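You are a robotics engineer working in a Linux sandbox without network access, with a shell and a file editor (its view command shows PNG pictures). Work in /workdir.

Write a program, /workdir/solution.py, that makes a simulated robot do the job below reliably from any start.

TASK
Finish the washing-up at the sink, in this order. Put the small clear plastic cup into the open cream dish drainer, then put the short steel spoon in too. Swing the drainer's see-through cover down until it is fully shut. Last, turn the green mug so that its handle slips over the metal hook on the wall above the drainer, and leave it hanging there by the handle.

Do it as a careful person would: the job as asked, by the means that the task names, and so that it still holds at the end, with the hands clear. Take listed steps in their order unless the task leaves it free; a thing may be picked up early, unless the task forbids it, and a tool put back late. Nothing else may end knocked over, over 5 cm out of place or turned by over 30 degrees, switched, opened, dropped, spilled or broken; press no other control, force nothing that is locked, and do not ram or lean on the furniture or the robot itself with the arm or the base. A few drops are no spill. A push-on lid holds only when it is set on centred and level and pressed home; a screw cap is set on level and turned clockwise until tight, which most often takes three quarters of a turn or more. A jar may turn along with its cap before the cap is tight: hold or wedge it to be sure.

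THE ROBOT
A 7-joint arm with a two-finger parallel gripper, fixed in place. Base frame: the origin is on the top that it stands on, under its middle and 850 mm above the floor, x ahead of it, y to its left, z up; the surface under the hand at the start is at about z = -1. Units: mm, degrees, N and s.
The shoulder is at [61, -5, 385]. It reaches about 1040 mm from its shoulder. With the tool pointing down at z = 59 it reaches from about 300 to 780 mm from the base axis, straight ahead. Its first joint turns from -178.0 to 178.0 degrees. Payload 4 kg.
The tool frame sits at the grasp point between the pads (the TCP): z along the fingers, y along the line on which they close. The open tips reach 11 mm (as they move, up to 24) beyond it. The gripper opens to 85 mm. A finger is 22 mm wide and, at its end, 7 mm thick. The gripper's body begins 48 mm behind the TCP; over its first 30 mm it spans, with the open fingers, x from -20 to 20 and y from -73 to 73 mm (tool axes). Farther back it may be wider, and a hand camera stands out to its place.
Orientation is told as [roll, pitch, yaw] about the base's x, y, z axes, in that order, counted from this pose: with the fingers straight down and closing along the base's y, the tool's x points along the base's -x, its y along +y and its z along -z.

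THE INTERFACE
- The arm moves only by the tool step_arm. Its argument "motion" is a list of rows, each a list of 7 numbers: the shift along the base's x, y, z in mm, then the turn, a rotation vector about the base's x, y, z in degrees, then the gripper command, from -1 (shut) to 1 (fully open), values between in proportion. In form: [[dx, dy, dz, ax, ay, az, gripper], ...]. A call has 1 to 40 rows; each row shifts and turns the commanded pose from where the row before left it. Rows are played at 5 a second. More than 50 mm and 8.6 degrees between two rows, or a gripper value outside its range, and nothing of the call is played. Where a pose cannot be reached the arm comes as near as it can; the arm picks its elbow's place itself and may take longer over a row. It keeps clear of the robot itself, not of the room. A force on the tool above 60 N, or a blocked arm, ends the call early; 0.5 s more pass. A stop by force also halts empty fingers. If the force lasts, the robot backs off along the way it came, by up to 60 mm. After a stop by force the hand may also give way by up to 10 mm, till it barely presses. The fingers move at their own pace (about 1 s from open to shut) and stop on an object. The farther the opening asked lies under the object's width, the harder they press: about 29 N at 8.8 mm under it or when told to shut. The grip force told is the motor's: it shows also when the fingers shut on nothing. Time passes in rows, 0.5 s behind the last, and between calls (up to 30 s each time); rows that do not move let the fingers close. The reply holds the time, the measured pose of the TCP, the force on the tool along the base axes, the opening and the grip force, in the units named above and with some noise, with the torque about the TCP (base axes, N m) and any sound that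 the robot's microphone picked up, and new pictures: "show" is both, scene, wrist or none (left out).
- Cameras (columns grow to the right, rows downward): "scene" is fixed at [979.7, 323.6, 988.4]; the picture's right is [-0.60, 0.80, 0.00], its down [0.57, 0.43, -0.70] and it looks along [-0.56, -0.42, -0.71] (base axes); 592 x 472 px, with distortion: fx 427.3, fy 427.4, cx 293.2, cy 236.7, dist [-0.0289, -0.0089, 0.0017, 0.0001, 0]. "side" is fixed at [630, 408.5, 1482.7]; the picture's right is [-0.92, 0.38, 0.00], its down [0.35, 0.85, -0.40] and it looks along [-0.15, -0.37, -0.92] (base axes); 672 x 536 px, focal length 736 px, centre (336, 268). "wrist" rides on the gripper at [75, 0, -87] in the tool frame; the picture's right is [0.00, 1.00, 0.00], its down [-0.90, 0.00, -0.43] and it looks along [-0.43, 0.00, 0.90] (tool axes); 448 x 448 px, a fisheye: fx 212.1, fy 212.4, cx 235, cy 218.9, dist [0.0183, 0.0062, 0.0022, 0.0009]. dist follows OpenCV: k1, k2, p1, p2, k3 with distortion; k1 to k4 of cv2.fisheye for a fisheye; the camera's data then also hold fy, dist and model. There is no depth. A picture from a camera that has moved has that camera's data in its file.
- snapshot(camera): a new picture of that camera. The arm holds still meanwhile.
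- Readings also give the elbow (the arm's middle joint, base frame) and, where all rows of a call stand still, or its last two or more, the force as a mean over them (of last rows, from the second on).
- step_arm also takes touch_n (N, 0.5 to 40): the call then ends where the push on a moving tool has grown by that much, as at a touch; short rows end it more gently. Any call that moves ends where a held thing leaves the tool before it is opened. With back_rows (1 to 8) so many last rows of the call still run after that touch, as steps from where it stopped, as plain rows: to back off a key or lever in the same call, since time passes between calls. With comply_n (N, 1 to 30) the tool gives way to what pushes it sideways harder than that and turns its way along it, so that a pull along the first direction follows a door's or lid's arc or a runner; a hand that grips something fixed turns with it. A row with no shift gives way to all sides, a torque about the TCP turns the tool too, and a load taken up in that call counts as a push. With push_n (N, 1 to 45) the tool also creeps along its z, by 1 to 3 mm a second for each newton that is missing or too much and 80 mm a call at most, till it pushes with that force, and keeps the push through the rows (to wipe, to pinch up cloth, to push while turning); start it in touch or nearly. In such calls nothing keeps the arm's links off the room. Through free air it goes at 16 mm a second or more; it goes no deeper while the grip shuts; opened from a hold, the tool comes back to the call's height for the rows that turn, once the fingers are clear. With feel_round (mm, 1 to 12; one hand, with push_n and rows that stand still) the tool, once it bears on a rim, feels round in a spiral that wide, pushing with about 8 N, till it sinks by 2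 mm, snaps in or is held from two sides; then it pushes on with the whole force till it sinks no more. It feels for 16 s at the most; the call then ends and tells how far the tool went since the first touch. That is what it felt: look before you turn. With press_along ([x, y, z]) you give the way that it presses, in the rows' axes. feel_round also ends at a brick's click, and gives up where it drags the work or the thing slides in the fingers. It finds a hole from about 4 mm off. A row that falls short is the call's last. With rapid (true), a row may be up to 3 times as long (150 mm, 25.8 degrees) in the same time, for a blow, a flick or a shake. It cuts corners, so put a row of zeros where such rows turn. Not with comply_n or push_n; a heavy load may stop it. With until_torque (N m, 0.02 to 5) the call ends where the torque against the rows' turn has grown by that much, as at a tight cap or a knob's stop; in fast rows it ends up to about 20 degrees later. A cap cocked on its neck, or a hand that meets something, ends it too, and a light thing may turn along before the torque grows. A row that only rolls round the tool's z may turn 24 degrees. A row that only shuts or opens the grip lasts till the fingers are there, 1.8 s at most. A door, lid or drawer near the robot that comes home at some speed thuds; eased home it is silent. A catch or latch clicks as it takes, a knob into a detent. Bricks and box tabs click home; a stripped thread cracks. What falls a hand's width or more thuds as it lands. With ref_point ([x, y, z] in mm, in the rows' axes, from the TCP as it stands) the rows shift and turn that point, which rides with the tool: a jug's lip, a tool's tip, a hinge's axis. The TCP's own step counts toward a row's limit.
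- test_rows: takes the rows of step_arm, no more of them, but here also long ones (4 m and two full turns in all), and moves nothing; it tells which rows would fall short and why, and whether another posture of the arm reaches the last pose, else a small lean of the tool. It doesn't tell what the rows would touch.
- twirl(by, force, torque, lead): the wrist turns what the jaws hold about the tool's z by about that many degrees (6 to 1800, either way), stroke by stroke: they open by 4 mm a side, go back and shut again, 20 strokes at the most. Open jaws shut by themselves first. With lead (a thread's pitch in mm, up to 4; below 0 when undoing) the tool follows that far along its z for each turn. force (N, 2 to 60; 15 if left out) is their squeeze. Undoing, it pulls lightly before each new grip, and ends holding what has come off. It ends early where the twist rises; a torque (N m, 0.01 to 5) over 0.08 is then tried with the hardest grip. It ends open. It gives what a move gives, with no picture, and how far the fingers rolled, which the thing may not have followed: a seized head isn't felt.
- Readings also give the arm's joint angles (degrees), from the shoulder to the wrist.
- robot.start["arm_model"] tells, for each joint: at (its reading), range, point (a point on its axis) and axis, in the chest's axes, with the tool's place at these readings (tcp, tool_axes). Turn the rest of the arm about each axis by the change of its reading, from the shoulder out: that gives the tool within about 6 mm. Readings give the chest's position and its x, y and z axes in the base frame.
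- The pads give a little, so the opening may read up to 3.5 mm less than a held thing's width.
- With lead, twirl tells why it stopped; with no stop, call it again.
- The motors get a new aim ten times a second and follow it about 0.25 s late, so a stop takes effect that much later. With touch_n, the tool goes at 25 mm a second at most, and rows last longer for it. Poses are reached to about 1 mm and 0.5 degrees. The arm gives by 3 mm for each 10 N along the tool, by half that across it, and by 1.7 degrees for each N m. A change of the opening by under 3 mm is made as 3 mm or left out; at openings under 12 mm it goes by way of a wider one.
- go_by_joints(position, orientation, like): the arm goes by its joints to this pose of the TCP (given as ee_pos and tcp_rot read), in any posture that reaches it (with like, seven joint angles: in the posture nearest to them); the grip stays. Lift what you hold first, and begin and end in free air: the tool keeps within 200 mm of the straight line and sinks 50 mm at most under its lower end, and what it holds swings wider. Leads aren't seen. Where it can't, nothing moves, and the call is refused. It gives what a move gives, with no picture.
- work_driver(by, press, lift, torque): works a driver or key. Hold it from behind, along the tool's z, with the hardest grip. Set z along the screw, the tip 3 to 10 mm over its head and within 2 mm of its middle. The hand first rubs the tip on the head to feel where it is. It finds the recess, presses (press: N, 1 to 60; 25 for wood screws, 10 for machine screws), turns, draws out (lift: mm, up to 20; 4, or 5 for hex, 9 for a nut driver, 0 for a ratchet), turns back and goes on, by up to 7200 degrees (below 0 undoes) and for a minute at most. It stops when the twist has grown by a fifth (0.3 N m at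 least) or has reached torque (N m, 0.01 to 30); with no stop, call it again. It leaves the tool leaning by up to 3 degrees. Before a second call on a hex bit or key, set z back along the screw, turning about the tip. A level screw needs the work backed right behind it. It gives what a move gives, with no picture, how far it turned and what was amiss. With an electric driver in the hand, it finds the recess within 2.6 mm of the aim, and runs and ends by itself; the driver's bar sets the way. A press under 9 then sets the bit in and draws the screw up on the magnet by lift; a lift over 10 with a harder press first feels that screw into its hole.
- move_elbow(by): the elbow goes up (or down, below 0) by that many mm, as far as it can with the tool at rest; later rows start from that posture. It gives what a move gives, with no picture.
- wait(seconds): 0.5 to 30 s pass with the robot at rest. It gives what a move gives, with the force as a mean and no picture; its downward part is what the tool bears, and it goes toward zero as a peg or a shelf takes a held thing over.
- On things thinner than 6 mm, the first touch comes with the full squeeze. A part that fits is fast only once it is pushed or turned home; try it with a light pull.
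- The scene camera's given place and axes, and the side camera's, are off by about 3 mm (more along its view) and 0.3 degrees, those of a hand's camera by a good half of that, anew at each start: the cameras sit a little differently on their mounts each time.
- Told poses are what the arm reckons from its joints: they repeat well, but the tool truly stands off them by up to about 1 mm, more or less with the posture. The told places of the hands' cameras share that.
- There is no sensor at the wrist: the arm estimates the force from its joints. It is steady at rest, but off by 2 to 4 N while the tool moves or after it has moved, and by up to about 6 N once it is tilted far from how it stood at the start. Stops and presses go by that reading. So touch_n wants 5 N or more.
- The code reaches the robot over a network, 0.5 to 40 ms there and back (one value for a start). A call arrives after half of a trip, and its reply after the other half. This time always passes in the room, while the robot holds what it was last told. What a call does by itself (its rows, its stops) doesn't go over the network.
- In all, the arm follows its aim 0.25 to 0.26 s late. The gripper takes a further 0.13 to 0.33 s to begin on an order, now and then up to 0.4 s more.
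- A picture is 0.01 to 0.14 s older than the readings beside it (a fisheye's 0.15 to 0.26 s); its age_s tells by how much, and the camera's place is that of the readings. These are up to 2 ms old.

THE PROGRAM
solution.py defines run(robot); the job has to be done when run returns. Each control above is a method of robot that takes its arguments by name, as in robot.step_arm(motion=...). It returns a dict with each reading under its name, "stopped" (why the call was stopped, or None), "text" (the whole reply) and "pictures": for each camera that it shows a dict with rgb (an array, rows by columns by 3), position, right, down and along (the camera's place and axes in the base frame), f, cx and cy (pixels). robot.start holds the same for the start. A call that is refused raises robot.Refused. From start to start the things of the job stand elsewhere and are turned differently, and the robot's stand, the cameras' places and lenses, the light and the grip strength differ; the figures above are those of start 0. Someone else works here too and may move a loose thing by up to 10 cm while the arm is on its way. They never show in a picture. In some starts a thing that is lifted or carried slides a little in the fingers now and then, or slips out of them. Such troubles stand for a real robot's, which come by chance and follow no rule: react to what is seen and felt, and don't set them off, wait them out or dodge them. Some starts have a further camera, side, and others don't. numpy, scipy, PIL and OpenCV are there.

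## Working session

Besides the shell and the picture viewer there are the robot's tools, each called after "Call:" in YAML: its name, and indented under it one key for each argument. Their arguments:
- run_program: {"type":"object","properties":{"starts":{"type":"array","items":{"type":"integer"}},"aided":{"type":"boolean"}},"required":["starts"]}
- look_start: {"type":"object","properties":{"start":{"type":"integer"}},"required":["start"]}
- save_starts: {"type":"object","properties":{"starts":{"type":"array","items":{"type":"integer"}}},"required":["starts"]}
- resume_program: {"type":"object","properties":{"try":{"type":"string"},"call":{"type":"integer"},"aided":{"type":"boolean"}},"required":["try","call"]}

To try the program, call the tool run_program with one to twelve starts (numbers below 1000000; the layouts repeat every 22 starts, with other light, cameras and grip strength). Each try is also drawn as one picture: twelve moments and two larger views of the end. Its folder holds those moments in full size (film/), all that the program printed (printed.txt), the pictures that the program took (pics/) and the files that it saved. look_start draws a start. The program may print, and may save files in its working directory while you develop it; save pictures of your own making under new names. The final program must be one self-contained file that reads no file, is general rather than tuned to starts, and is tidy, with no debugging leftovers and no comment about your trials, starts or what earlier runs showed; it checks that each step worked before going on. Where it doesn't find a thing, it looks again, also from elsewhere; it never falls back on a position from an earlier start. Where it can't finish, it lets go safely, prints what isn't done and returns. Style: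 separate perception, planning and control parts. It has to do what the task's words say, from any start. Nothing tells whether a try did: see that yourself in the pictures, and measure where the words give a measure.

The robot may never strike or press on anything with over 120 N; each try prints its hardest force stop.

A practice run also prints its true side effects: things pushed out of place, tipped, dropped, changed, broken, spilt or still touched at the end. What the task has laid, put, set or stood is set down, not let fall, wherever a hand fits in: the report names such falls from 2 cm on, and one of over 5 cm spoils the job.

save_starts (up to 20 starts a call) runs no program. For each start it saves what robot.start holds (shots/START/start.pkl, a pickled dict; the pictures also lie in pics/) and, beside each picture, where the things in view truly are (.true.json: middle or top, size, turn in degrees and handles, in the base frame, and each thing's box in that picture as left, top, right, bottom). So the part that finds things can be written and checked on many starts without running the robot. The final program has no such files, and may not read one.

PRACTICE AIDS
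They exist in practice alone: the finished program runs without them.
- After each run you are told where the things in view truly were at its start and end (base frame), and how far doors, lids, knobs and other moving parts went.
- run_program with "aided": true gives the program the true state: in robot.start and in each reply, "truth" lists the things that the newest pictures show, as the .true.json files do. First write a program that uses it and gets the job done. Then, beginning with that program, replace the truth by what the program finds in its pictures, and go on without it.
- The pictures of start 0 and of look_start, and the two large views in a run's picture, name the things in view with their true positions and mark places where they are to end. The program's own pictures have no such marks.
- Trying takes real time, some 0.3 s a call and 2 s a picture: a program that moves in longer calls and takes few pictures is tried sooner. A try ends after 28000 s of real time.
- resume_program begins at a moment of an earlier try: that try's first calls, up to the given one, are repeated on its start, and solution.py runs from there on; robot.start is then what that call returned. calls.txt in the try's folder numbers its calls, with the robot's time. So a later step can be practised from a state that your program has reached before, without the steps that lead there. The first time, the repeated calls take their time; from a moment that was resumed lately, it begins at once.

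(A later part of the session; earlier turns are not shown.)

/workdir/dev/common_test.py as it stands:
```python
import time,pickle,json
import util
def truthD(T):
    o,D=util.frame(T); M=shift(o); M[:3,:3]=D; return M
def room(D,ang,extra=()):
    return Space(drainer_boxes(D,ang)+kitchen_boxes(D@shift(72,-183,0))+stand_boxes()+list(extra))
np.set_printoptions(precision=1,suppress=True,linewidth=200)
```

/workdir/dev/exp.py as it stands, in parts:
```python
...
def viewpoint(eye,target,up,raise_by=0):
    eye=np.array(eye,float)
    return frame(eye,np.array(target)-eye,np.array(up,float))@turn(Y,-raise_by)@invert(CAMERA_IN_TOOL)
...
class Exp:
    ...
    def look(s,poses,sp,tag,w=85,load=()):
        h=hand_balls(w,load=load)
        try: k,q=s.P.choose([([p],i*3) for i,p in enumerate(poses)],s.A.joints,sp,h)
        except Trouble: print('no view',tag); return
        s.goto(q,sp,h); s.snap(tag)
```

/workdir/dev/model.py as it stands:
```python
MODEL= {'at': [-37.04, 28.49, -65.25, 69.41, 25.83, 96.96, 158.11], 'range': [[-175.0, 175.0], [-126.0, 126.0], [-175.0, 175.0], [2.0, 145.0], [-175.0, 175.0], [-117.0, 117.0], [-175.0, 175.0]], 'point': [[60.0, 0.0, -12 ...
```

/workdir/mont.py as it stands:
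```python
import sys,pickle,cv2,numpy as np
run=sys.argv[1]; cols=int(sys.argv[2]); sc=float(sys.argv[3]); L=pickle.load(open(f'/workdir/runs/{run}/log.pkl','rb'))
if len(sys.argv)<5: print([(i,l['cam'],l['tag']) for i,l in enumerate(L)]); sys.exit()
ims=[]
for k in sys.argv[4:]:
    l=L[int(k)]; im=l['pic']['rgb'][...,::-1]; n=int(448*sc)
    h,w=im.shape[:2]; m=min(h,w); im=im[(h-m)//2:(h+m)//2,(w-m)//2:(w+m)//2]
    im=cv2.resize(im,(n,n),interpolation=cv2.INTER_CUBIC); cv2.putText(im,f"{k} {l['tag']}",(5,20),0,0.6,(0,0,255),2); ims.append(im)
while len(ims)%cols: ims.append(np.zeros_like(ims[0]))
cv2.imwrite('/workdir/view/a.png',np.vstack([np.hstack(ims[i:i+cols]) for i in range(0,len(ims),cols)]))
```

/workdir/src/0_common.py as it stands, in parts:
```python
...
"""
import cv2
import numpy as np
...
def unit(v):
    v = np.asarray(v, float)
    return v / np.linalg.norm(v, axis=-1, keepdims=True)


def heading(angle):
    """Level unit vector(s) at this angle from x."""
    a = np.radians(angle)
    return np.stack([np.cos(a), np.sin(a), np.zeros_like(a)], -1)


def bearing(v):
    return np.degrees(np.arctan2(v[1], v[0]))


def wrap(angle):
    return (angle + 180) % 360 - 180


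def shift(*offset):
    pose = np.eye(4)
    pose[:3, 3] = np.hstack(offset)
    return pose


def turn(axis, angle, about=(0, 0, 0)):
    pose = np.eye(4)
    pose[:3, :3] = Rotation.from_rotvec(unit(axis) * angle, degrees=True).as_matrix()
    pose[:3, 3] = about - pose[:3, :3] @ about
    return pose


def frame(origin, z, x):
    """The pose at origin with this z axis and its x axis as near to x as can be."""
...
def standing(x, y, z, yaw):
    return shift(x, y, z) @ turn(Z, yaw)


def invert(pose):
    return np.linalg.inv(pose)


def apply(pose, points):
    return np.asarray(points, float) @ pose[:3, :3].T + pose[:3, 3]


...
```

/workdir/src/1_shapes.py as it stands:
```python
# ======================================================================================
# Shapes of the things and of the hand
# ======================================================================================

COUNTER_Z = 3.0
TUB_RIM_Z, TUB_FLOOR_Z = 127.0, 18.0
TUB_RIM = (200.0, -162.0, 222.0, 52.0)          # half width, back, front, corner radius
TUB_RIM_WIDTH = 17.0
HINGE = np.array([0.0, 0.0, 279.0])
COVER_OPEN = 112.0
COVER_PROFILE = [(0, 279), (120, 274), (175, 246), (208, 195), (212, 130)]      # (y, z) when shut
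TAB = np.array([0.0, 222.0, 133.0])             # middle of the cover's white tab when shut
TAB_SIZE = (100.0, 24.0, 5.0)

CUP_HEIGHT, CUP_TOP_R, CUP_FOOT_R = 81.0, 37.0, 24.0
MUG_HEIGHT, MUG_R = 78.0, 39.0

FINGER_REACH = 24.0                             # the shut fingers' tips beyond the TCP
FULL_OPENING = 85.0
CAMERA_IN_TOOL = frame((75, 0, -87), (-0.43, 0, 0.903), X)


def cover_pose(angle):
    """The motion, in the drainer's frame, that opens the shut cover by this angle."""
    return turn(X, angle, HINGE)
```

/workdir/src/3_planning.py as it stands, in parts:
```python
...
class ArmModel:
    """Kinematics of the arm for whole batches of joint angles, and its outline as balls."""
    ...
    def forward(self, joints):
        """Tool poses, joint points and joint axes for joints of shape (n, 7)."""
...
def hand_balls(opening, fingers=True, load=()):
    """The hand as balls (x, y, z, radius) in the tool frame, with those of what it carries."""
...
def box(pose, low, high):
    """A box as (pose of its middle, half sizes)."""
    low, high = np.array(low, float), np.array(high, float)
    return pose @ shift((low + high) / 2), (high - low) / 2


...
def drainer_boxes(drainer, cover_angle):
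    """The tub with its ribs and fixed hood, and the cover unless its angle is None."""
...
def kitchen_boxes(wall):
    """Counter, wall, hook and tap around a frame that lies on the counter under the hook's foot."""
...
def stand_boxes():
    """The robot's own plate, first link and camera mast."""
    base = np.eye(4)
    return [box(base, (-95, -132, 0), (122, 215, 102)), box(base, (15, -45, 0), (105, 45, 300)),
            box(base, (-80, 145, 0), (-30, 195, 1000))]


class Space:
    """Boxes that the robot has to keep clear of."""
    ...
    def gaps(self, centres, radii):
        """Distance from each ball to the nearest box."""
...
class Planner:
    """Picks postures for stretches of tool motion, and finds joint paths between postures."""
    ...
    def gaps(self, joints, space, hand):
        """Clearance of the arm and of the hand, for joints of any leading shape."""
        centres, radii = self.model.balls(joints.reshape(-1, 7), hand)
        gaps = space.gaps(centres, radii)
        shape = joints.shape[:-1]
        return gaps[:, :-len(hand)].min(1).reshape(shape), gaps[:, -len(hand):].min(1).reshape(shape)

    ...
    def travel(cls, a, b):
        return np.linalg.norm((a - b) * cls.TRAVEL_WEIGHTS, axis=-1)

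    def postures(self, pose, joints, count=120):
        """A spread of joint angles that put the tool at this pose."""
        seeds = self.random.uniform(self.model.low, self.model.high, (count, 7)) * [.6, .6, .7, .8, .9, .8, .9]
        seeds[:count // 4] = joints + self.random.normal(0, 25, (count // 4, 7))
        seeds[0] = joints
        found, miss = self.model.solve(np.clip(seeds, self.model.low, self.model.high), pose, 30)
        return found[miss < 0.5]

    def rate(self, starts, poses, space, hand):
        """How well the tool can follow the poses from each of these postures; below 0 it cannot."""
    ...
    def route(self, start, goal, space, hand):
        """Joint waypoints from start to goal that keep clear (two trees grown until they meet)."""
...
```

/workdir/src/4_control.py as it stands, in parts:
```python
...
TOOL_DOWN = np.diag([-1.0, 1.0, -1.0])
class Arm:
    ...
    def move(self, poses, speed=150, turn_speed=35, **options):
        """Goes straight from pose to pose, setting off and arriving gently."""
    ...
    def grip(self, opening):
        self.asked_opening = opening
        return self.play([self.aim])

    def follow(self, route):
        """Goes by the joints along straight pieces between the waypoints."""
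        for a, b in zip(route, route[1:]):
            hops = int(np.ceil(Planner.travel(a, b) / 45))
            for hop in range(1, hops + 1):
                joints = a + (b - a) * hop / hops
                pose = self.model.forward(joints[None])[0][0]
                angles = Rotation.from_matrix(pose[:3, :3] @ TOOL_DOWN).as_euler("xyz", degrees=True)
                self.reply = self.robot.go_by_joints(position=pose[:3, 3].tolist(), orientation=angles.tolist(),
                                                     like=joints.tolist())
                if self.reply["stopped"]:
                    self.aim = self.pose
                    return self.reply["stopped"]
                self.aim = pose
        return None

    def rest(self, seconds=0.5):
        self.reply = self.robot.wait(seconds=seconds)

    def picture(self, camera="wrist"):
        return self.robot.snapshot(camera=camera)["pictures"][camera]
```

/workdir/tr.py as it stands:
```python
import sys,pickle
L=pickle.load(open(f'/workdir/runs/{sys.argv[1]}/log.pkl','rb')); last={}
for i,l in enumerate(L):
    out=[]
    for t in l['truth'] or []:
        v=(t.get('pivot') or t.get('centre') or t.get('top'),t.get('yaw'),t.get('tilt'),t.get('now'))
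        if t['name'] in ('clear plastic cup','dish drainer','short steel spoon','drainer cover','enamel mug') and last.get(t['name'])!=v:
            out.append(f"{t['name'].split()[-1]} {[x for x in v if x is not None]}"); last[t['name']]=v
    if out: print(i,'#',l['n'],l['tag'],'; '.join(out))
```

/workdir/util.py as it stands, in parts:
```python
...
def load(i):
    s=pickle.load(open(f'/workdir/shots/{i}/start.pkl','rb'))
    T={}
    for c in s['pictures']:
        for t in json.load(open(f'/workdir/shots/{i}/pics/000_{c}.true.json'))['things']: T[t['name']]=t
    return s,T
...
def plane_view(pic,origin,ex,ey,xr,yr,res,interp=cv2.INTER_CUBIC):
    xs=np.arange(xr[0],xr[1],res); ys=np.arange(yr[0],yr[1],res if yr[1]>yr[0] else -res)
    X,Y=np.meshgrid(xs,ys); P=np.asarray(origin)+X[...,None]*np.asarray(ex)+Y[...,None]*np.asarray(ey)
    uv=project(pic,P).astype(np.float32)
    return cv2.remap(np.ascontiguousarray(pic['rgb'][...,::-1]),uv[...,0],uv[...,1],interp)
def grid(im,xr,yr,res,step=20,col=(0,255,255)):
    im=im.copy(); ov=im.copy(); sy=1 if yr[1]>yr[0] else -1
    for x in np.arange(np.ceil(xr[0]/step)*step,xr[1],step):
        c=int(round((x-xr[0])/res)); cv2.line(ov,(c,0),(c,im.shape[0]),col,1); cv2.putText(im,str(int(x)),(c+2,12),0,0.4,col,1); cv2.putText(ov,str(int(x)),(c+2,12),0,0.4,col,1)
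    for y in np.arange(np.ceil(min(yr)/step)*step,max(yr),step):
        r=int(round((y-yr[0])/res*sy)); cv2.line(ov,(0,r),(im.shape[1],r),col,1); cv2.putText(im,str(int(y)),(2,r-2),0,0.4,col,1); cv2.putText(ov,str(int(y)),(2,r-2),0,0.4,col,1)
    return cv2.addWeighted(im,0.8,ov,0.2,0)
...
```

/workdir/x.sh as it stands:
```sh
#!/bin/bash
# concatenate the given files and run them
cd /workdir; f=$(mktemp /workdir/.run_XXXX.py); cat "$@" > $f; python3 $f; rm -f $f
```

```bash
cd /workdir; python3 tr.py 010_start2; python3 mont.py 010_start2 4 0.9 0 1 4 7 9 10 11 12
```

```text
0 # 3 prehang cup [[385.0, 72.0, 58.0], 19.0, 0]; drainer [[373.0, 105.0, 18.0], -45.0]; spoon [[337.0, 398.0, 7.0], 45.0, 4]; cover [[493.0, 112.0, 279.0], -0.0]; mug [[605.0, 141.0, 538.0], -65.0, 66]
1 # 6 above mug [[635.0, 111.0, 533.0], -65.0, 66]
4 # 13 in mug [[635.0, 111.0, 495.0], -65.0, 66]
7 # 20 swung mug [[630.0, 79.0, 451.0], -31.0, 65]
9 # 25 open mug [[635.0, 71.0, 444.0], -15.0, 59]
10 # 28 left mug [[640.0, 61.0, 440.0], 20.0, 64]
```

View /workdir/view/a.png

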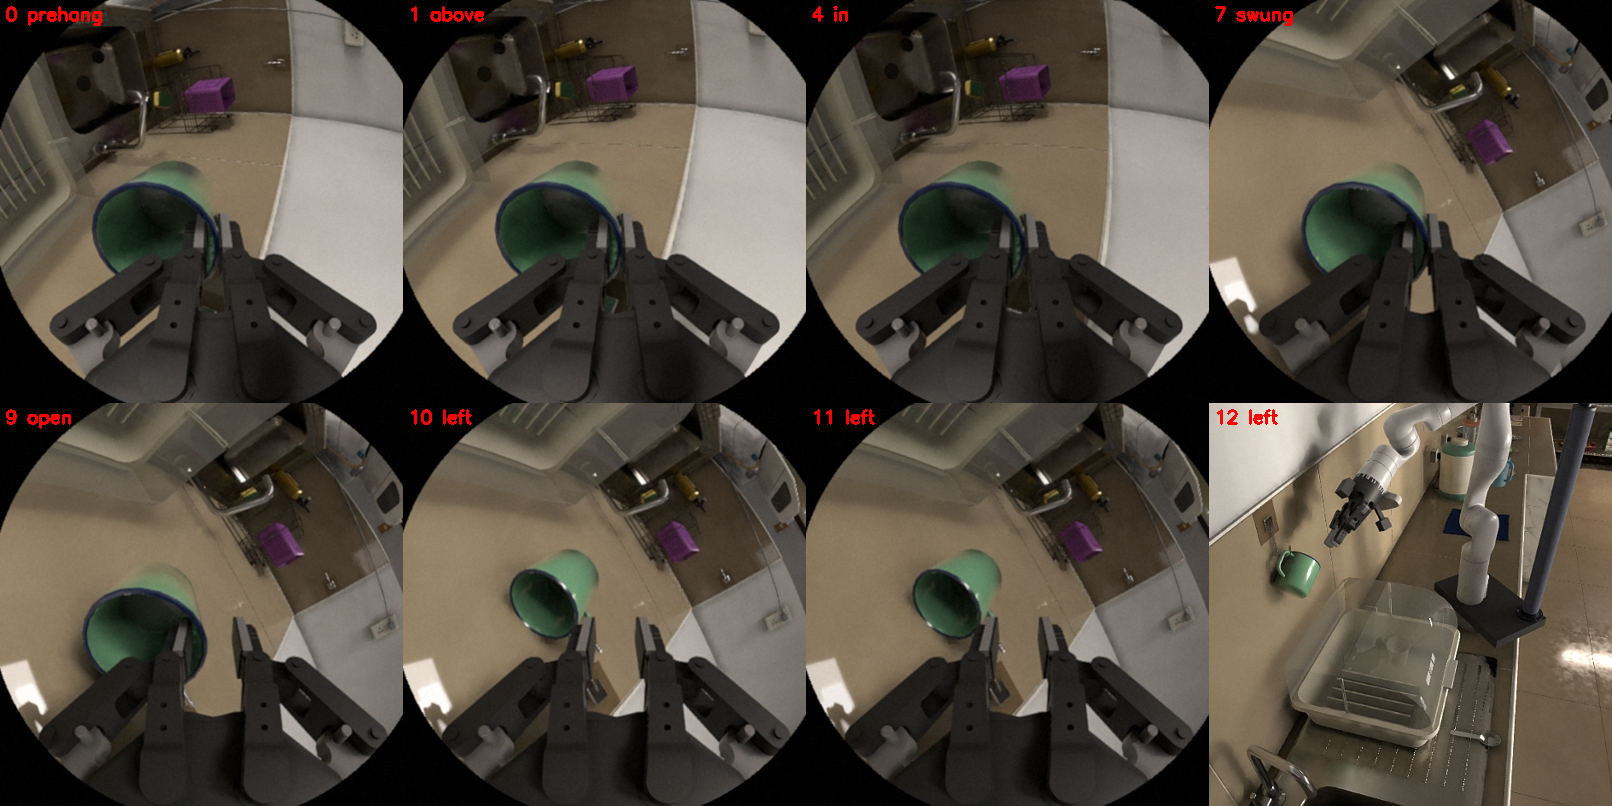

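```bash
cd /workdir; cat > dev/t6.py <<'EOF'
def mugpose(t):
    c=np.array(t['centre'],float)-15.5*heading(t['yaw']); c[2]=3
    return standing(*c,t['yaw'])
ims=[]
for run in ('003_start0','004_start0','005_start1','006_start2'):
    L=pickle.load(open(f'runs/{run}/log.pkl','rb'))
    for i,l in enumerate(L):
        if not isinstance(l,dict) or not l.get('truth'): continue
        t=[t for t in l['truth'] if t['name']=='enamel mug']
        if not t or l['cam']!='wrist': continue
        M=mugpose(t[0]); e=apply(invert(M),l['pic']['position'])-[55,0,45]
        d=np.linalg.norm(e); q=abs(e[1])/d
        if q>0.45 and d<420: print(run,i,l['tag'],e.round(),round(q,2)); ims.append((q/d,l['pic'],M))
ims.sort(key=lambda a:-a[0]); out=[]
for _,pic,M in ims[:6]:
    im=util.plane_view(pic,M[:3,3],M[:3,0],Z,(-50,90),(95,-15),0.28)
    out.append(util.grid(im,(-50,90),(95,-15),0.28,10))
while len(out)<6: out.append(out[0]*0)
cv2.imwrite('view/a.png',np.vstack([np.hstack(out[:3]),np.hstack(out[3:6])]))
EOF
./x.sh src/0_common.py src/1_shapes.py src/3_planning.py dev/common_test.py dev/t6.py
```

```text
005_start1 9 cupover [ -32. -269.  144.] 0.88
005_start1 10 cupleft [ -40. -264.  192.] 0.8
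005_start1 18 spoonleft [-149. -253.  236.] 0.67
006_start2 9 cupover [ -75. -282.  146.] 0.86
006_start2 10 cupleft [ -81. -282.  192.] 0.8
006_start2 11 cupleft [ -81. -282.  192.] 0.8
```

View /workdir/view/a.png

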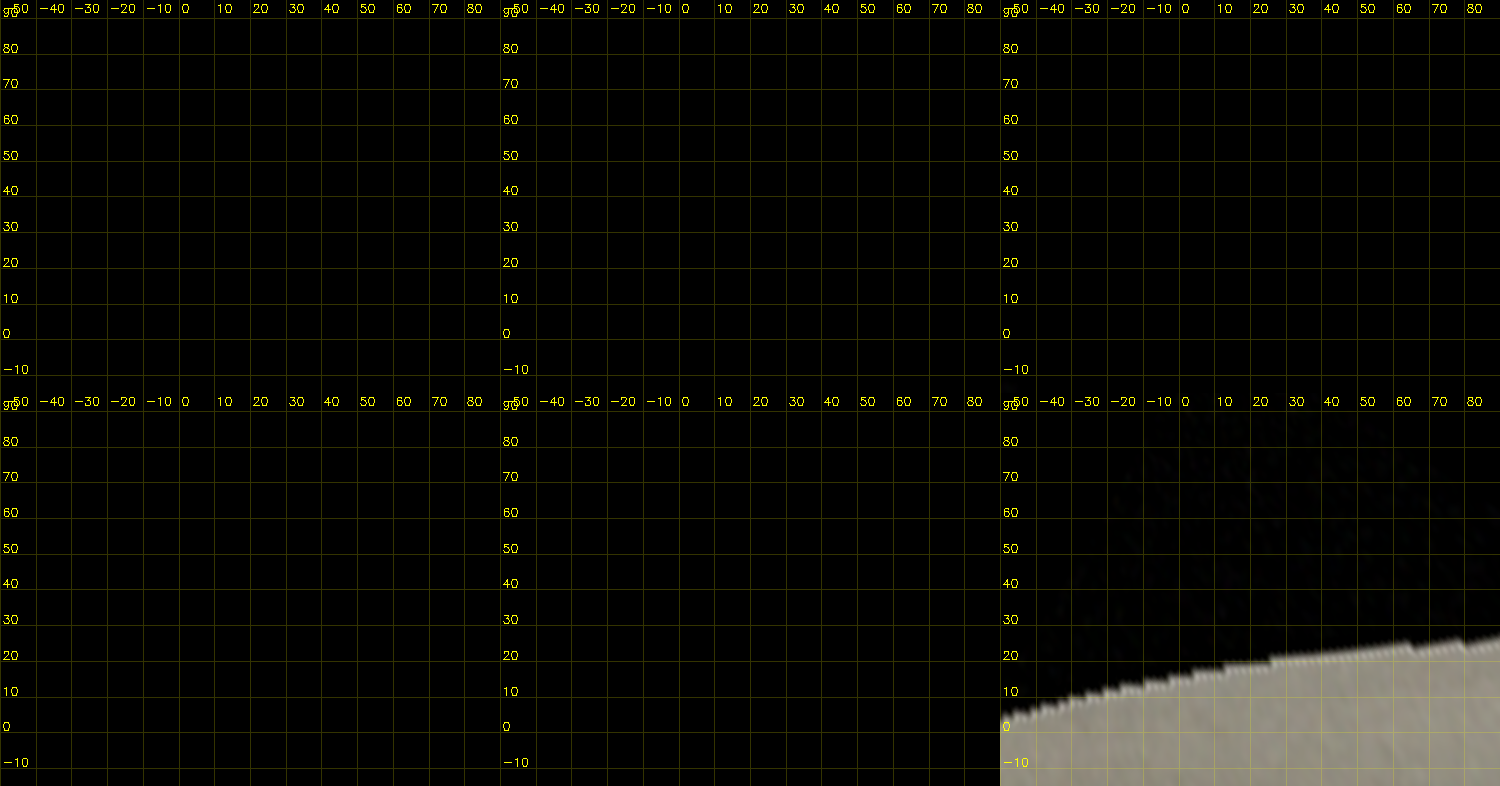

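```bash
cd /workdir; tail -1 runs/010_start2/calls.txt; cat > dev/e8.py <<'EOF'
def job(E):
    A,P,robot=E.A,E.P,E.robot
    D=standing(492.5,112.5,0,45); Wl=D@shift(72,-175,0)
    sp=Space(drainer_boxes(D,0)+kitchen_boxes(Wl)+stand_boxes()+[box(Wl,(-60,0,380),(60,90,510))])
    A.grip(85)
    for eye in ((0,210,490),(-40,190,560),(60,200,540)):
        E.look([Wl@viewpoint(eye,(0,30,470),up,15) for up in (Z,X,-X,-Z)],sp,'hung')
EOF
cat src/0_common.py src/1_shapes.py src/3_planning.py src/4_control.py dev/spy.py dev/exp.py dev/model.py dev/e8.py > solution.py
```

```text
126 164.1 s snapshot
```

Call:
resume_program:
  try: "010_start2"
  call: 120
  aided: true

```text
start 2: the program ran to its end; ended at 190 s after 14 calls; force stops 0; side effects: none; picture: runs/011_start2/film.png
truly, at the start (base frame, mm): clear plastic cup middle [409.0, 448.0, 44.0], turned 48.0 degrees; dish drainer top [372.0, 106.0, 18.0], turned -45.0 degrees; short steel spoon middle [337.0, 398.0, 7.0], turned 45.0 degrees; drainer cover middle [488.0, 117.0, 421.0], turned to 112.0 degrees (shut 0.0, open 112.0); enamel mug middle [633.0, 329.0, 42.0], turned -45.0 degrees; drainer wall hook top [649.0, 58.0, 486.0], turned -135.0 degrees; covered dish drainer middle [471.0, 134.0, 140.0], turned -45.0 degrees
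truly, at the end (base frame, mm): clear plastic cup middle [385.0, 72.0, 58.0], turned 19.0 degrees; dish drainer top [373.0, 105.0, 18.0], turned -45.0 degrees; short steel spoon middle [337.0, 398.0, 7.0], turned 45.0 degrees; drainer cover middle [401.0, 204.0, 221.0], turned to -0.0 degrees (shut 0.0, open 112.0); enamel mug middle [640.0, 61.0, 440.0], turned 20.0 degrees; drainer wall hook top [649.0, 58.0, 486.0], turned -135.0 degrees; covered dish drainer middle [472.0, 134.0, 140.0], turned -45.0 degrees
truly, parts that move: drainer cover turns from 0 (shut) to 112 (open) degrees: 112 at the start, -0 to 112 on the way, -0 at the end
# 1 step_ 1 t 162.6 [533.6, 72.0, 503.9] F [2.2, 1.0, 4.1] w 84.7 0.0 q [-1, -5, 12, 124, 102, -35, 68]  ['mean force: [2.15, 1.62, 3.1]']
route 4
# 2 go_by 0 t 164.5 [454.5, 132.9, 477.9] F [1.5, 3.2, 0.6] w 84.7 0.1 q [6, -12, 10, 127, 119, -37, 61] ('like err', np.float64(2.2)) 
# 3 go_by 0 t 167.7 [605.4, 275.8, 583.8] F [0.7, 3.9, -0.1] w 84.7 0.0 q [23, 5, -11, 109, 111, 14, 62] ('like err', np.float64(4.3)) 
# 4 go_by 0 t 172.2 [592.8, 114.0, 536.4] F [4.7, 3.4, -0.6] w 84.7 0.1 q [36, 26, -13, 92, 79, 87, 63] ('like err', np.float64(0.1)) 
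# 5 wait 0 t 173.2 [592.9, 113.9, 536.7] F [4.8, 3.4, -0.5] w 84.7 0.0 q [36, 26, -13, 92, 79, 87, 63]  ['mean force: [4.73, 3.48, -0.72]']
# 6 snap wrist hung -> 0
route 3
# 7 go_by 0 t 176.3 [555.0, 226.8, 496.1] F [3.5, 1.6, 0.0] w 84.7 0.1 q [42, 22, -18, 100, 79, 76, 19] ('like err', np.float64(2.0)) 
# 8 go_by 0 t 184.7 [555.5, 115.6, 461.8] F [3.6, 2.0, -2.6] w 84.7 0.0 q [36, 20, -15, 115, 87, 74, -132] ('like err', np.float64(1.2)) 
# 9 wait 0 t 185.7 [555.4, 115.7, 461.8] F [3.5, 2.2, -2.6] w 84.7 0.1 q [36, 20, -15, 115, 87, 74, -132]  ['mean force: [3.47, 2.11, -2.61]']
# 10 snap wrist hung -> 1
route 3
# 11 go_by 0 t 187.6 [586.5, 176.8, 446.8] F [3.0, 3.6, -1.8] w 84.7 0.0 q [46, 33, -6, 95, 76, 82, -130] ('like err', np.float64(0.9)) 
# 12 go_by 0 t 189.4 [598.9, 158.7, 450.2] F [5.0, 2.7, -1.8] w 84.7 0.1 q [50, 49, 7, 70, 66, 99, -122] ('like err', np.float64(1.7)) 
# 13 wait 0 t 190.5 [599.0, 158.6, 450.2] F [5.1, 2.8, -1.8] w 84.7 0.1 q [50, 49, 7, 70, 66, 99, -122]  ['mean force: [4.97, 2.66, -1.76]']
# 14 snap wrist hung -> 2
```

```bash
cd /workdir; cat > dev/t6.py <<'EOF'
L=pickle.load(open('runs/011_start2/log.pkl','rb'))
print([t for t in L[0]['truth'] if 'mug' in t['name']])
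D=standing(492.5,112.5,0,45); Wl=D@shift(72,-175,0)
out=[]
for l in L:
    im=util.plane_view(l['pic'],apply(Wl,(0,26,0)),Wl[:3,0],Z,(70,-70),(560,380),0.28) if 0 else util.plane_view(l['pic'],apply(Wl,(0,26,0)),-Wl[:3,0],Z,(-70,70),(560,380),0.28)
    out.append(util.grid(im,(-70,70),(560,380),0.28,10))
cv2.imwrite('view/a.png',np.hstack(out))
EOF
./x.sh src/0_common.py src/1_shapes.py src/3_planning.py dev/common_test.py dev/t6.py
```

```text
[{'name': 'enamel mug', 'centre': [640.0, 61.0, 440.0], 'size': [111.0, 80.0, 78.0], 'yaw': 20.0, 'tilt': 64, 'foot_top_z': [368.0, 513.0]}]
```

View /workdir/view/a.png

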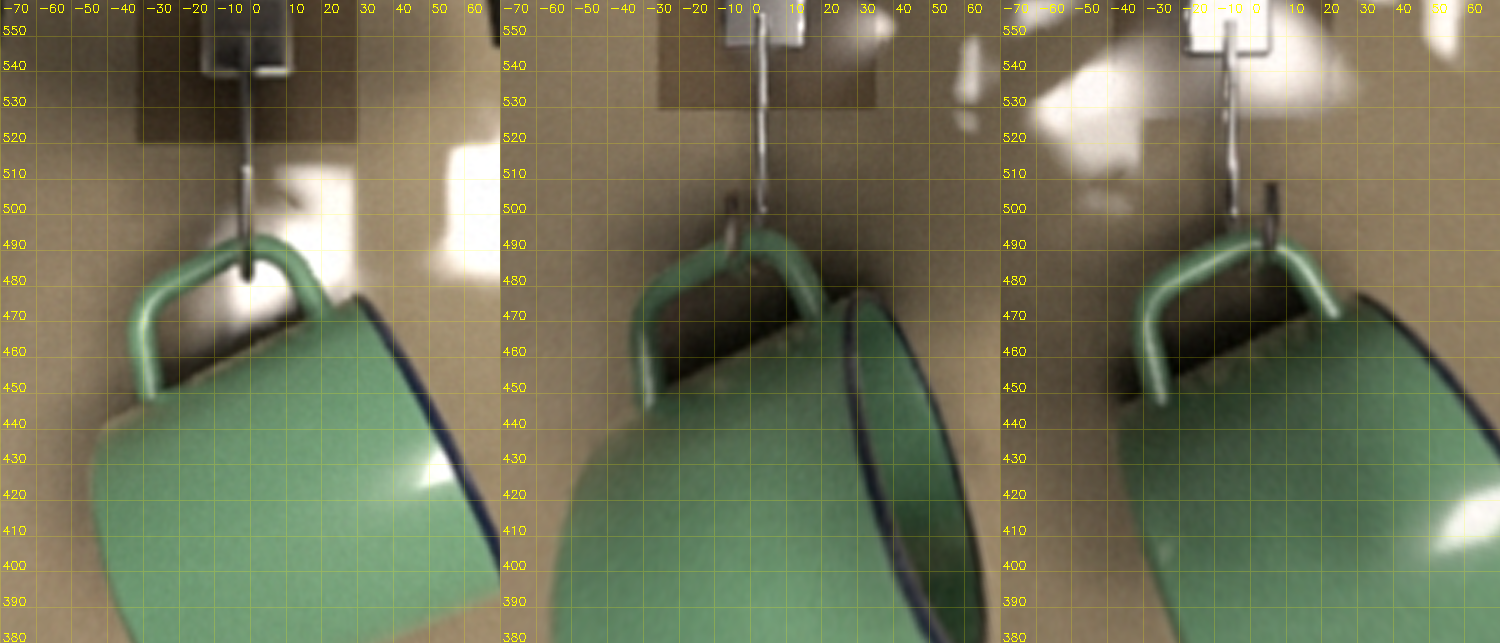

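```bash
cd /workdir; python3 - <<'EOF'
s=open('src/1_shapes.py').read()
s=s.replace('''MUG_HEIGHT, MUG_R = 78.0, 39.0
''','''MUG_HEIGHT, MUG_R = 78.0, 39.0
MUG_HANDLE = [(40, 66.5), (54, 66), (64, 60), (67, 50), (66, 30), (58, 20), (40, 13.5)]      # (x, z) of its middle line
HOOK_WIRE = [(10.5, 545), (10.5, 498), (15, 489), (25, 485.5), (36, 489), (41, 496), (42.5, 512)]
WALL_BEHIND_HINGE = 175.0
''')
open('src/1_shapes.py','w').write(s)
s=open('src/4_control.py').read()
a=s.index('    def follow(self'); b=s.index('    def rest(self')
s=s[:a]+'''    def hop(self, joints):
        """Goes by the joints to this posture, or to one next to it if the robot refuses."""
        for nearby in joints + np.outer([0, 0.04, 0.08, 0.15], self.joints - joints):
            pose = self.model.forward(nearby[None])[0][0]
            angles = Rotation.from_matrix(pose[:3, :3] @ TOOL_DOWN).as_euler("xyz", degrees=True)
            try:
                self.reply = self.robot.go_by_joints(position=pose[:3, 3].tolist(), orientation=angles.tolist(),
                                                     like=nearby.tolist())
            except self.robot.Refused:
                continue
            self.aim = self.pose if self.reply["stopped"] else pose
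            return self.reply["stopped"]
        return self.move(self.model.forward(np.linspace(self.joints, joints, 8)[1:])[0])

    def follow(self, route):
        """Goes along straight pieces between the joint waypoints."""
        for a, b in zip(route, route[1:]):
            for joints in np.linspace(a, b, int(np.ceil(Planner.travel(a, b) / 45)) + 1)[1:]:
                stop = self.hop(joints)
                if stop:
                    return stop
        return None

'''+s[b:]
open('src/4_control.py','w').write(s)
EOF
cat > src/3b_plans.py <<'EOF'
def upright_box(pose, radius, height, handle=0.0):
    return box(pose, (-0.9 * radius, -0.9 * radius, 0), (0.9 * radius + handle, 0.9 * radius, height))


def raised(pose, height):
    return shift(0, 0, height) @ pose


def backed(pose, length):
    return pose @ shift(0, 0, -length)


def carried_balls(grip, balls):
    """Balls of a held thing, from its own frame into the tool's."""
    balls = np.array(balls, float)
    balls[:, :3] = apply(invert(grip), balls[:, :3])
    return balls.tolist()


def rim_grip(radius, height, azimuth, side, lean=0.0, tilt=0.0):
    """The tool pose, in a vessel's frame, that pinches its wall with one finger inside."""
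    spot = np.array([radius, 0.0, height])
    return turn(Z, azimuth) @ turn(X, tilt, spot - 8 * Z) @ turn(Y, lean, spot) @ frame(spot, -Z, side * Y)


def view_pose(eye, target, up, pitch=20.0):
    """The tool pose that puts the camera at eye, with the target well above the fingers in its picture."""
    return frame(eye, np.subtract(target, eye), up) @ turn(Y, -pitch) @ invert(CAMERA_IN_TOOL)


def views_from_above(target, height):
    """Options for looking down on a spot, from straight above or else from nearer the robot."""
    inwards = -unit(target * [1, 1, 0])
    return [([view_pose(target + (height + rise) * Z + offset * inwards, target, heading(yaw))], 0.3 * (offset + rise))
            for offset, rise in ((0, 0), (60, 0), (0, 80), (120, 80)) for yaw in range(0, 360, 45)]


def way_into_drainer(drainer, pick, grip, spot):
    """Poses of the tool that carry a thing from its place over the drainer's front to just above a spot."""
    height = TUB_RIM_Z + 26
    start = invert(drainer) @ pick
    yaws = bearing(start[:3, 0]) + np.array([0.2, 0.85]) * wrap(bearing(spot[:3, 0]) - bearing(start[:3, 0]))
    stops = [shift(0, 0, height - start[2, 3]) @ start,
             standing(start[0, 3], max(start[1, 3], 250), height, yaws[0]),
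             standing(spot[0, 3] + 20, max(spot[1, 3], 200), height, yaws[1]),
             raised(spot, height - spot[2, 3]), raised(spot, 14)]
    return [drainer @ stop @ grip for stop in stops]


CUP_GRIP_OPENING, SPOON_GRIP_OPENING, TAB_GRIP_OPENING, MUG_GRIP_OPENING = 36.0, 32.0, 35.0, 34.0
HOVER = 75.0


def cup_plans(drainer, cup):
    """Options (poses, penalty, grip, spot) for taking the cup by its wall and standing it in the drainer."""
    plans = []
    for yaw, side, tilt, final in itertools.product(range(0, 360, 30), (1, -1), (0, -15, 15), (60, 90, 120)):
        pick = cup @ turn(Z, yaw + bearing(drainer[:3, 0]) - bearing(cup[:3, 0]))
        grip = rim_grip(CUP_TOP_R - 1, CUP_HEIGHT - 5, 0, side, 8, tilt)
        spot = standing(-108, 36, TUB_FLOOR_Z, final)
        if abs(wrap(yaw - final)) <= 150:
            poses = [backed(pick @ grip, HOVER), pick @ grip] + way_into_drainer(drainer, pick, grip, spot)
            plans.append((poses, abs(tilt) * 2 + abs(wrap(yaw - final)) * 0.1, pick, grip, spot))
    return plans


def spoon_plans(drainer, spoon):
    """The same for the spoon, which is taken by its neck and laid beside the cup."""
    plans = []
    spots = [(-88, 122, 25), (-88, 122, 0), (-75, 118, 35), (-52, 105, 80)]
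    for side, tilt, (rank, (x, y, yaw)), flip in itertools.product((1, -1), (0, -20, 20), enumerate(spots), (0, 180)):
        grip = turn(Y, tilt, (3, 0, 0)) @ frame((3, 0, FINGER_REACH), -Z, side * X)
        spot = standing(x, y, TUB_FLOOR_Z, yaw + flip)
        poses = [backed(spoon @ grip, HOVER + 25), raised(spoon @ grip, 14)] + way_into_drainer(drainer, spoon, grip, spot)
        plans.append((poses, abs(tilt) * 2 + rank * 5, spoon, grip, spot))
    return plans


def cover_plans(drainer, angle):
    """Options for pinching the tab and leading it down along its arc."""
    plans = []
    for skew, side in itertools.product((0, 15, 30, 45, -15), (1, -1)):
        grip = turn(Z, skew, TAB) @ frame(TAB + 21 * Y, -Y, side * X)
        arc = [drainer @ cover_pose(a) @ grip for a in np.linspace(angle, 4, int(angle / 6) + 2)]
        plans.append(([backed(arc[0], 60)] + arc + [backed(arc[-1], 60)], abs(skew) * 0.3, grip))
    return plans


MUG_BALLS = [(0, 0, 22, 45), (0, 0, 56, 45), (60, 0, 28, 15), (60, 0, 57, 15)]


def mug_grips():
    """Pinches on the mug's rim, anywhere but at the handle, with their penalties."""
    return [(rim_grip(MUG_R - 2, MUG_HEIGHT - 6, azimuth, side, 0, tilt), abs(tilt) * 0.6)
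            for azimuth in range(60, 301, 15) for side in (1, -1) for tilt in (0, -10, 10, -20, 20, -30, 30)]


def mug_on_hook(hook, out, height, along, swing, skew, pitch):
    """The mug lying mouth towards the robot, with a point of its handle's outer bar at (out, height).

    At swing 0 the handle points at the wall, at swing 90 it points up.
    """
    attitude = turn(Z, -skew) @ turn(Y, pitch) @ turn(X, -swing) @ frame((0, 0, 0), -X, -Y)
    return hook @ shift(0, out, height) @ attitude @ shift(-67, 0, -along)


def hanging_way(hook, skew, pitch):
    """Poses of the mug: before the hook, over it, threaded, and turned down step by step."""
    stages = [(85, 545, 45, 0), (27, 535, 45, 0), (27, 497, 45, 0)]
    stages += [(25, 495, 45 + swing / 10, swing) for swing in (15, 30, 45, 60)]
    return [mug_on_hook(hook, *stage, skew, pitch) for stage in stages]
EOF
sed -i 's/^import cv2$/import itertools\n\nimport cv2/' src/0_common.py
cat > dev/t7.py <<'EOF'
import sys
def mugpose(t):
    c=np.array(t['centre'],float)-15.5*heading(t['yaw']); c[2]=3
    return standing(*c,t['yaw'])
for i in (0,1,2,3,5):
    s,T=util.load(i); D=truthD(T); Di=invert(D); Wl=D@shift(72,-175,0)
    print(i,'base',Di[:2,3].round(),round(bearing(Di[:3,0])))
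    model=ArmModel(s); P=Planner(model); q0=np.array(s['joint angles'])
    sp=Space(drainer_boxes(D,0)+kitchen_boxes(Wl)+stand_boxes())
    for side in (1,-1):
      for phi in range(60,271,30):
        row=[]
        for skew,pitch in ((20,25),(30,25),(25,40)):
          for tilt in (-20,-10,0,10,20):
            G=rim_grip(37,72,phi,side,0,tilt)
            path=[p@G for p in hanging_way(Wl,skew,pitch)]; path.append(backed(path[-1],70)); h=hand_balls(24)
            g=min(sp.gaps(apply(p,h[:,:3]),h[:,3]).min() for p in path)
            if g<0: row.append('  .'); continue
            st=P.postures(path[0],q0,80)
            row.append(f'{max(-1,P.rate(st,path,sp,h).max()):3.0f}' if len(st) else '  r')
          row.append('|')
        print(f'  {side:2d} {phi:3d}',' '.join(row))
EOF
time ./x.sh src/0_common.py src/1_shapes.py src/3_planning.py src/3b_plans.py dev/common_test.py dev/t7.py
```

```text
0 base [-478.  168.] 0
   1  60 209 220 230 230 205 | 226 228 230 230 230 | 230 230 230 230 213 |
   1  90  -1 206 229 230 224 |  -1 214 230 230 230 | 226 230 230 230 223 |
   1 120  -1  -1 222 230 230 |  -1  -1 224 230 230 | 211 230 230 230 230 |
   1 150  -1  -1 216 230 230 |  -1  -1 218 230 230 | 215 230 230 230 230 |
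   1 180 184 205 213 221 230 |  -1  -1 213 228 230 | 230 230 230 230 230 |
   1 210   .   . 192 208 211 |   . 202 210 215 225 |   . 197 230 230 230 |
   1 240   .   .   .  -1  -1 |   .   . 212  -0  -1 |   .   . 200 230 222 |
   1 270   .   . 188  -1  -1 |   . 204 218  -1  -1 |   .   . 206 230 211 |
  -1  60 209 219 226   .   . | 226 228 230 218   . | 230 230 230   .   . |
  -1  90  -1 202 223 199   . |  -1 214 230 230   . | 226 230 230 194   . |
  -1 120  -1  -1 222 230 209 |  -1  -1 224 230 225 | 211 230 230 228   . |
  -1 150  -1  -1 216 230 230 |  -1  -1 218 230 230 | 215 230 230 230 230 |
  -1 180 207 211 213 221 230 |  -1  -1 212 228 230 | 230 230 230 230 230 |
  -1 210  -1 225 214 208 211 | 217 214 211 215 225 | 224 230 230 230 230 |
  -1 240   . 211 212  -1  -1 | 215 227 213  -0  -1 | 164 230 230 230 224 |
  -1 270   . 193 200  -1  -1 | 219 230 218  -1  -1 | 179 222 230 228 211 |
1 base [-428.  218.] -45
   1  60 201 213 230 230 203 | 217 220 226 230 230 | 230 230 230 230 212 |
   1  90  -1  -1 224 230 224 |  -1 206 224 230 230 | 218 230 230 230 224 |
   1 120  -1  -1 218 230 230 |  -1  -1 218 230 230 | 206 230 230 230 230 |
   1 150  -1  -1 212 226 230 |  -1  -1 211 230 230 | 213 229 230 230 230 |
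   1 180  -0 208 209 216 228 |  -1  -1 206 221 230 | 222 230 230 212 219 |
   1 210   .   . 189  -1  -0 |   . 197 205 207 216 |   . 196 230 230 230 |
   1 240   .   .   .  -1  -1 |   .   . 206  -1  -1 |   .   . 200 226 217 |
   1 270   .   . 191  -1  -1 |   . 204 213  -1  -1 |   .   . 206 228 205 |
  -1  60  -0 214 224   .   . | 217 220 226 219   . | 230 230 230   .   . |
  -1  90  -1  -1 223 199   . |  -1 205 224 230   . | 218 230 230 194   . |
  -1 120  -1  -1 216 230 209 |  -1  -1 205 230 225 | 203 230 230 228   . |
  -1 150  -1  -1 208 230 230 |  -1  -1 211 230 230 | 212 229 230 230 230 |
  -1 180  -0 210 205 213 228 |  -1  -1 206 220 230 | 225 230 230 230 230 |
  -1 210 134 220 211  -1  -1 | 210 211 197 206 216 | 223 230 230 230 230 |
  -1 240   . 209 215  -1  -1 | 210 224 206  -1  -1 | 164 230 230 230 217 |
  -1 270   . 193 203  -1  -1 | 219 230 213  -1  -1 | 179 222 230 229 206 |
2 base [-428.  268.] -45
   1  60 205 220 230 230 207 | 218 224 230 230 230 | 230 230 230 230 215 |
   1  90  -1 205 230 230 225 |  -1 211 230 230 230 | 218 230 230 230 224 |
   1 120  -1 207 228 230 230 |  -1  -1 224 230 230 | 214 230 230 230 230 |
   1 150 209 212 222 230 230 |  -1  -1 218 230 230 | 224 230 230 230 230 |
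   1 180 190 222 221 223 230 | 212 209 214 225 230 | 230 230 230 230 230 |
   1 210   .   . 201 212 208 |   . 210 214 212 217 |   . 197 230 230 230 |
   1 240   .   .   . 200  -1 |   .   . 216  -1  -1 |   .   . 200 230 222 |
   1 270   .   . 199 204  -1 |   . 204 223  -1  -1 |   .   . 206 230 214 |
  -1  60 205 221 227   .   . | 217 224 230 219   . | 230 230 230   .   . |
  -1  90  -1 205 230 199   . |  -1 210 225 230   . | 223 230 230 194   . |
  -1 120  -1 198 227 230 209 |  -1  -1 222 230 225 | 214 230 230 228   . |
  -1 150 208 212 222 230 230 |  -1  -1 218 230 230 | 224 230 230 230 230 |
  -1 180 214 224 220 218 227 | 212 210 214 225 230 | 230 230 230 230 230 |
  -1 210 149 230 223 208 208 | 220 223 212 211 217 | 225 230 230 230 230 |
  -1 240   . 211 228 207  -1 | 218 230 217  -1  -1 | 164 230 230 230 222 |
  -1 270   . 193 211 199  -1 | 219 230 223  -1  -1 | 179 222 230 230 214 |
3 base [-478.  218.] 0
   1  60 213 227 230 230 206 | 227 230 230 230 230 | 230 230 230 230 215 |
   1  90  -1 215 230 230 224 | 204 218 230 230 230 | 229 230 230 230 224 |
   1 120  -1 210 230 230 230 |  -1 208 230 230 230 | 218 230 230 230 230 |
   1 150 169 214 226 230 230 |  -1 206 224 230 230 | 226 230 230 230 230 |
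   1 180 183 224 223 228 230 | 208 213 219 230 230 | 230 230 230 230 230 |
   1 210   .   . 203 216 215 |   . 213 218 219 226 |   . 197 230 230 230 |
   1 240   .   .   . 204  -1 |   .   . 220 208  -0 |   .   . 200 230 228 |
   1 270   .   . 199 206  -1 |   . 204 220 206  -1 |   .   . 206 230 218 |
  -1  60 212 225 227   .   . | 227 230 230 219   . | 230 230 230   .   . |
  -1  90  -1 209 230 199   . | 204 217 230 230   . | 229 230 230 194   . |
  -1 120  -1 210 230 230 209 |  -1 208 229 230 225 | 218 230 230 228   . |
  -1 150 209 214 226 230 230 |  -1 206 223 230 230 | 226 230 230 230 230 |
  -1 180 219 225 221 228 230 | 214 212 219 230 230 | 230 230 230 230 230 |
  -1 210 153 230 225 216 215 | 227 225 218 219 226 | 225 230 230 230 230 |
  -1 240   . 211 230 210  -1 | 218 230 221 208  -0 | 164 230 230 230 229 |
  -1 270   . 193 211 206  -1 | 219 230 227 206  -1 | 179 222 230 230 218 |
5 base [-428.  168.] -45
   1  60  -1 207 220 230 202 | 219 219 221 227 230 | 230 230 230 230 209 |
   1  90  -1  -1 217 230 222 |  -1 204 217 230 230 | 217 230 230 230 224 |
   1 120  -1  -1 209 230 230 |  -1  -1 214 230 230 |  -1 221 230 230 225 |
   1 150  -1  -1 203 223 230 |  -1  -1 205 230 230 |  -1 218 230 230 230 |
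   1 180  -1  -1  -1 206 222 |  -1  -1  -1 219 230 | 211 224 230 230 223 |
   1 210   .   .  -1  -1  -1 |   .  -1  -1 206 218 |   . 197 230 230 227 |
   1 240   .   .   .  -1  -1 |   .   .  -1  -1  -1 |   .   . 200 222 215 |
   1 270   .   . 180  -1  -1 |   . 195 157  -1  -1 |   .   . 206 222  -1 |
  -1  60  -1 206 216   .   . | 218 218 214 215   . | 230 230 230   .   . |
  -1  90  -1  -1 217 199   . |  -1 204 220 230   . | 217 230 230 194   . |
  -1 120  -1  -1 209 230 209 |  -1  -1 211 230 225 |  -1 225 230 228   . |
  -1 150  -1  -1  -0 225 230 |  -1  -1 205 230 230 |  -1 220 230 230 230 |
  -1 180  -1  -1  -1 205 226 |  -1  -1  -1 219 230 | 215 224 230 230 230 |
  -1 210  -1 209  -1  -1  -1 |  -1  -1  -1 206 218 | 218 230 230 230 230 |
  -1 240   . 197 188  -1  -1 | 199 213  -1  -1  -1 | 161 230 230 225 216 |
  -1 270   . 189 189  -1  -1 | 216 222 204  -1  -1 | 179 222 230 217  -1 |
real	1m8.727s
user	1m5.924s
sys	0m0.629s
```

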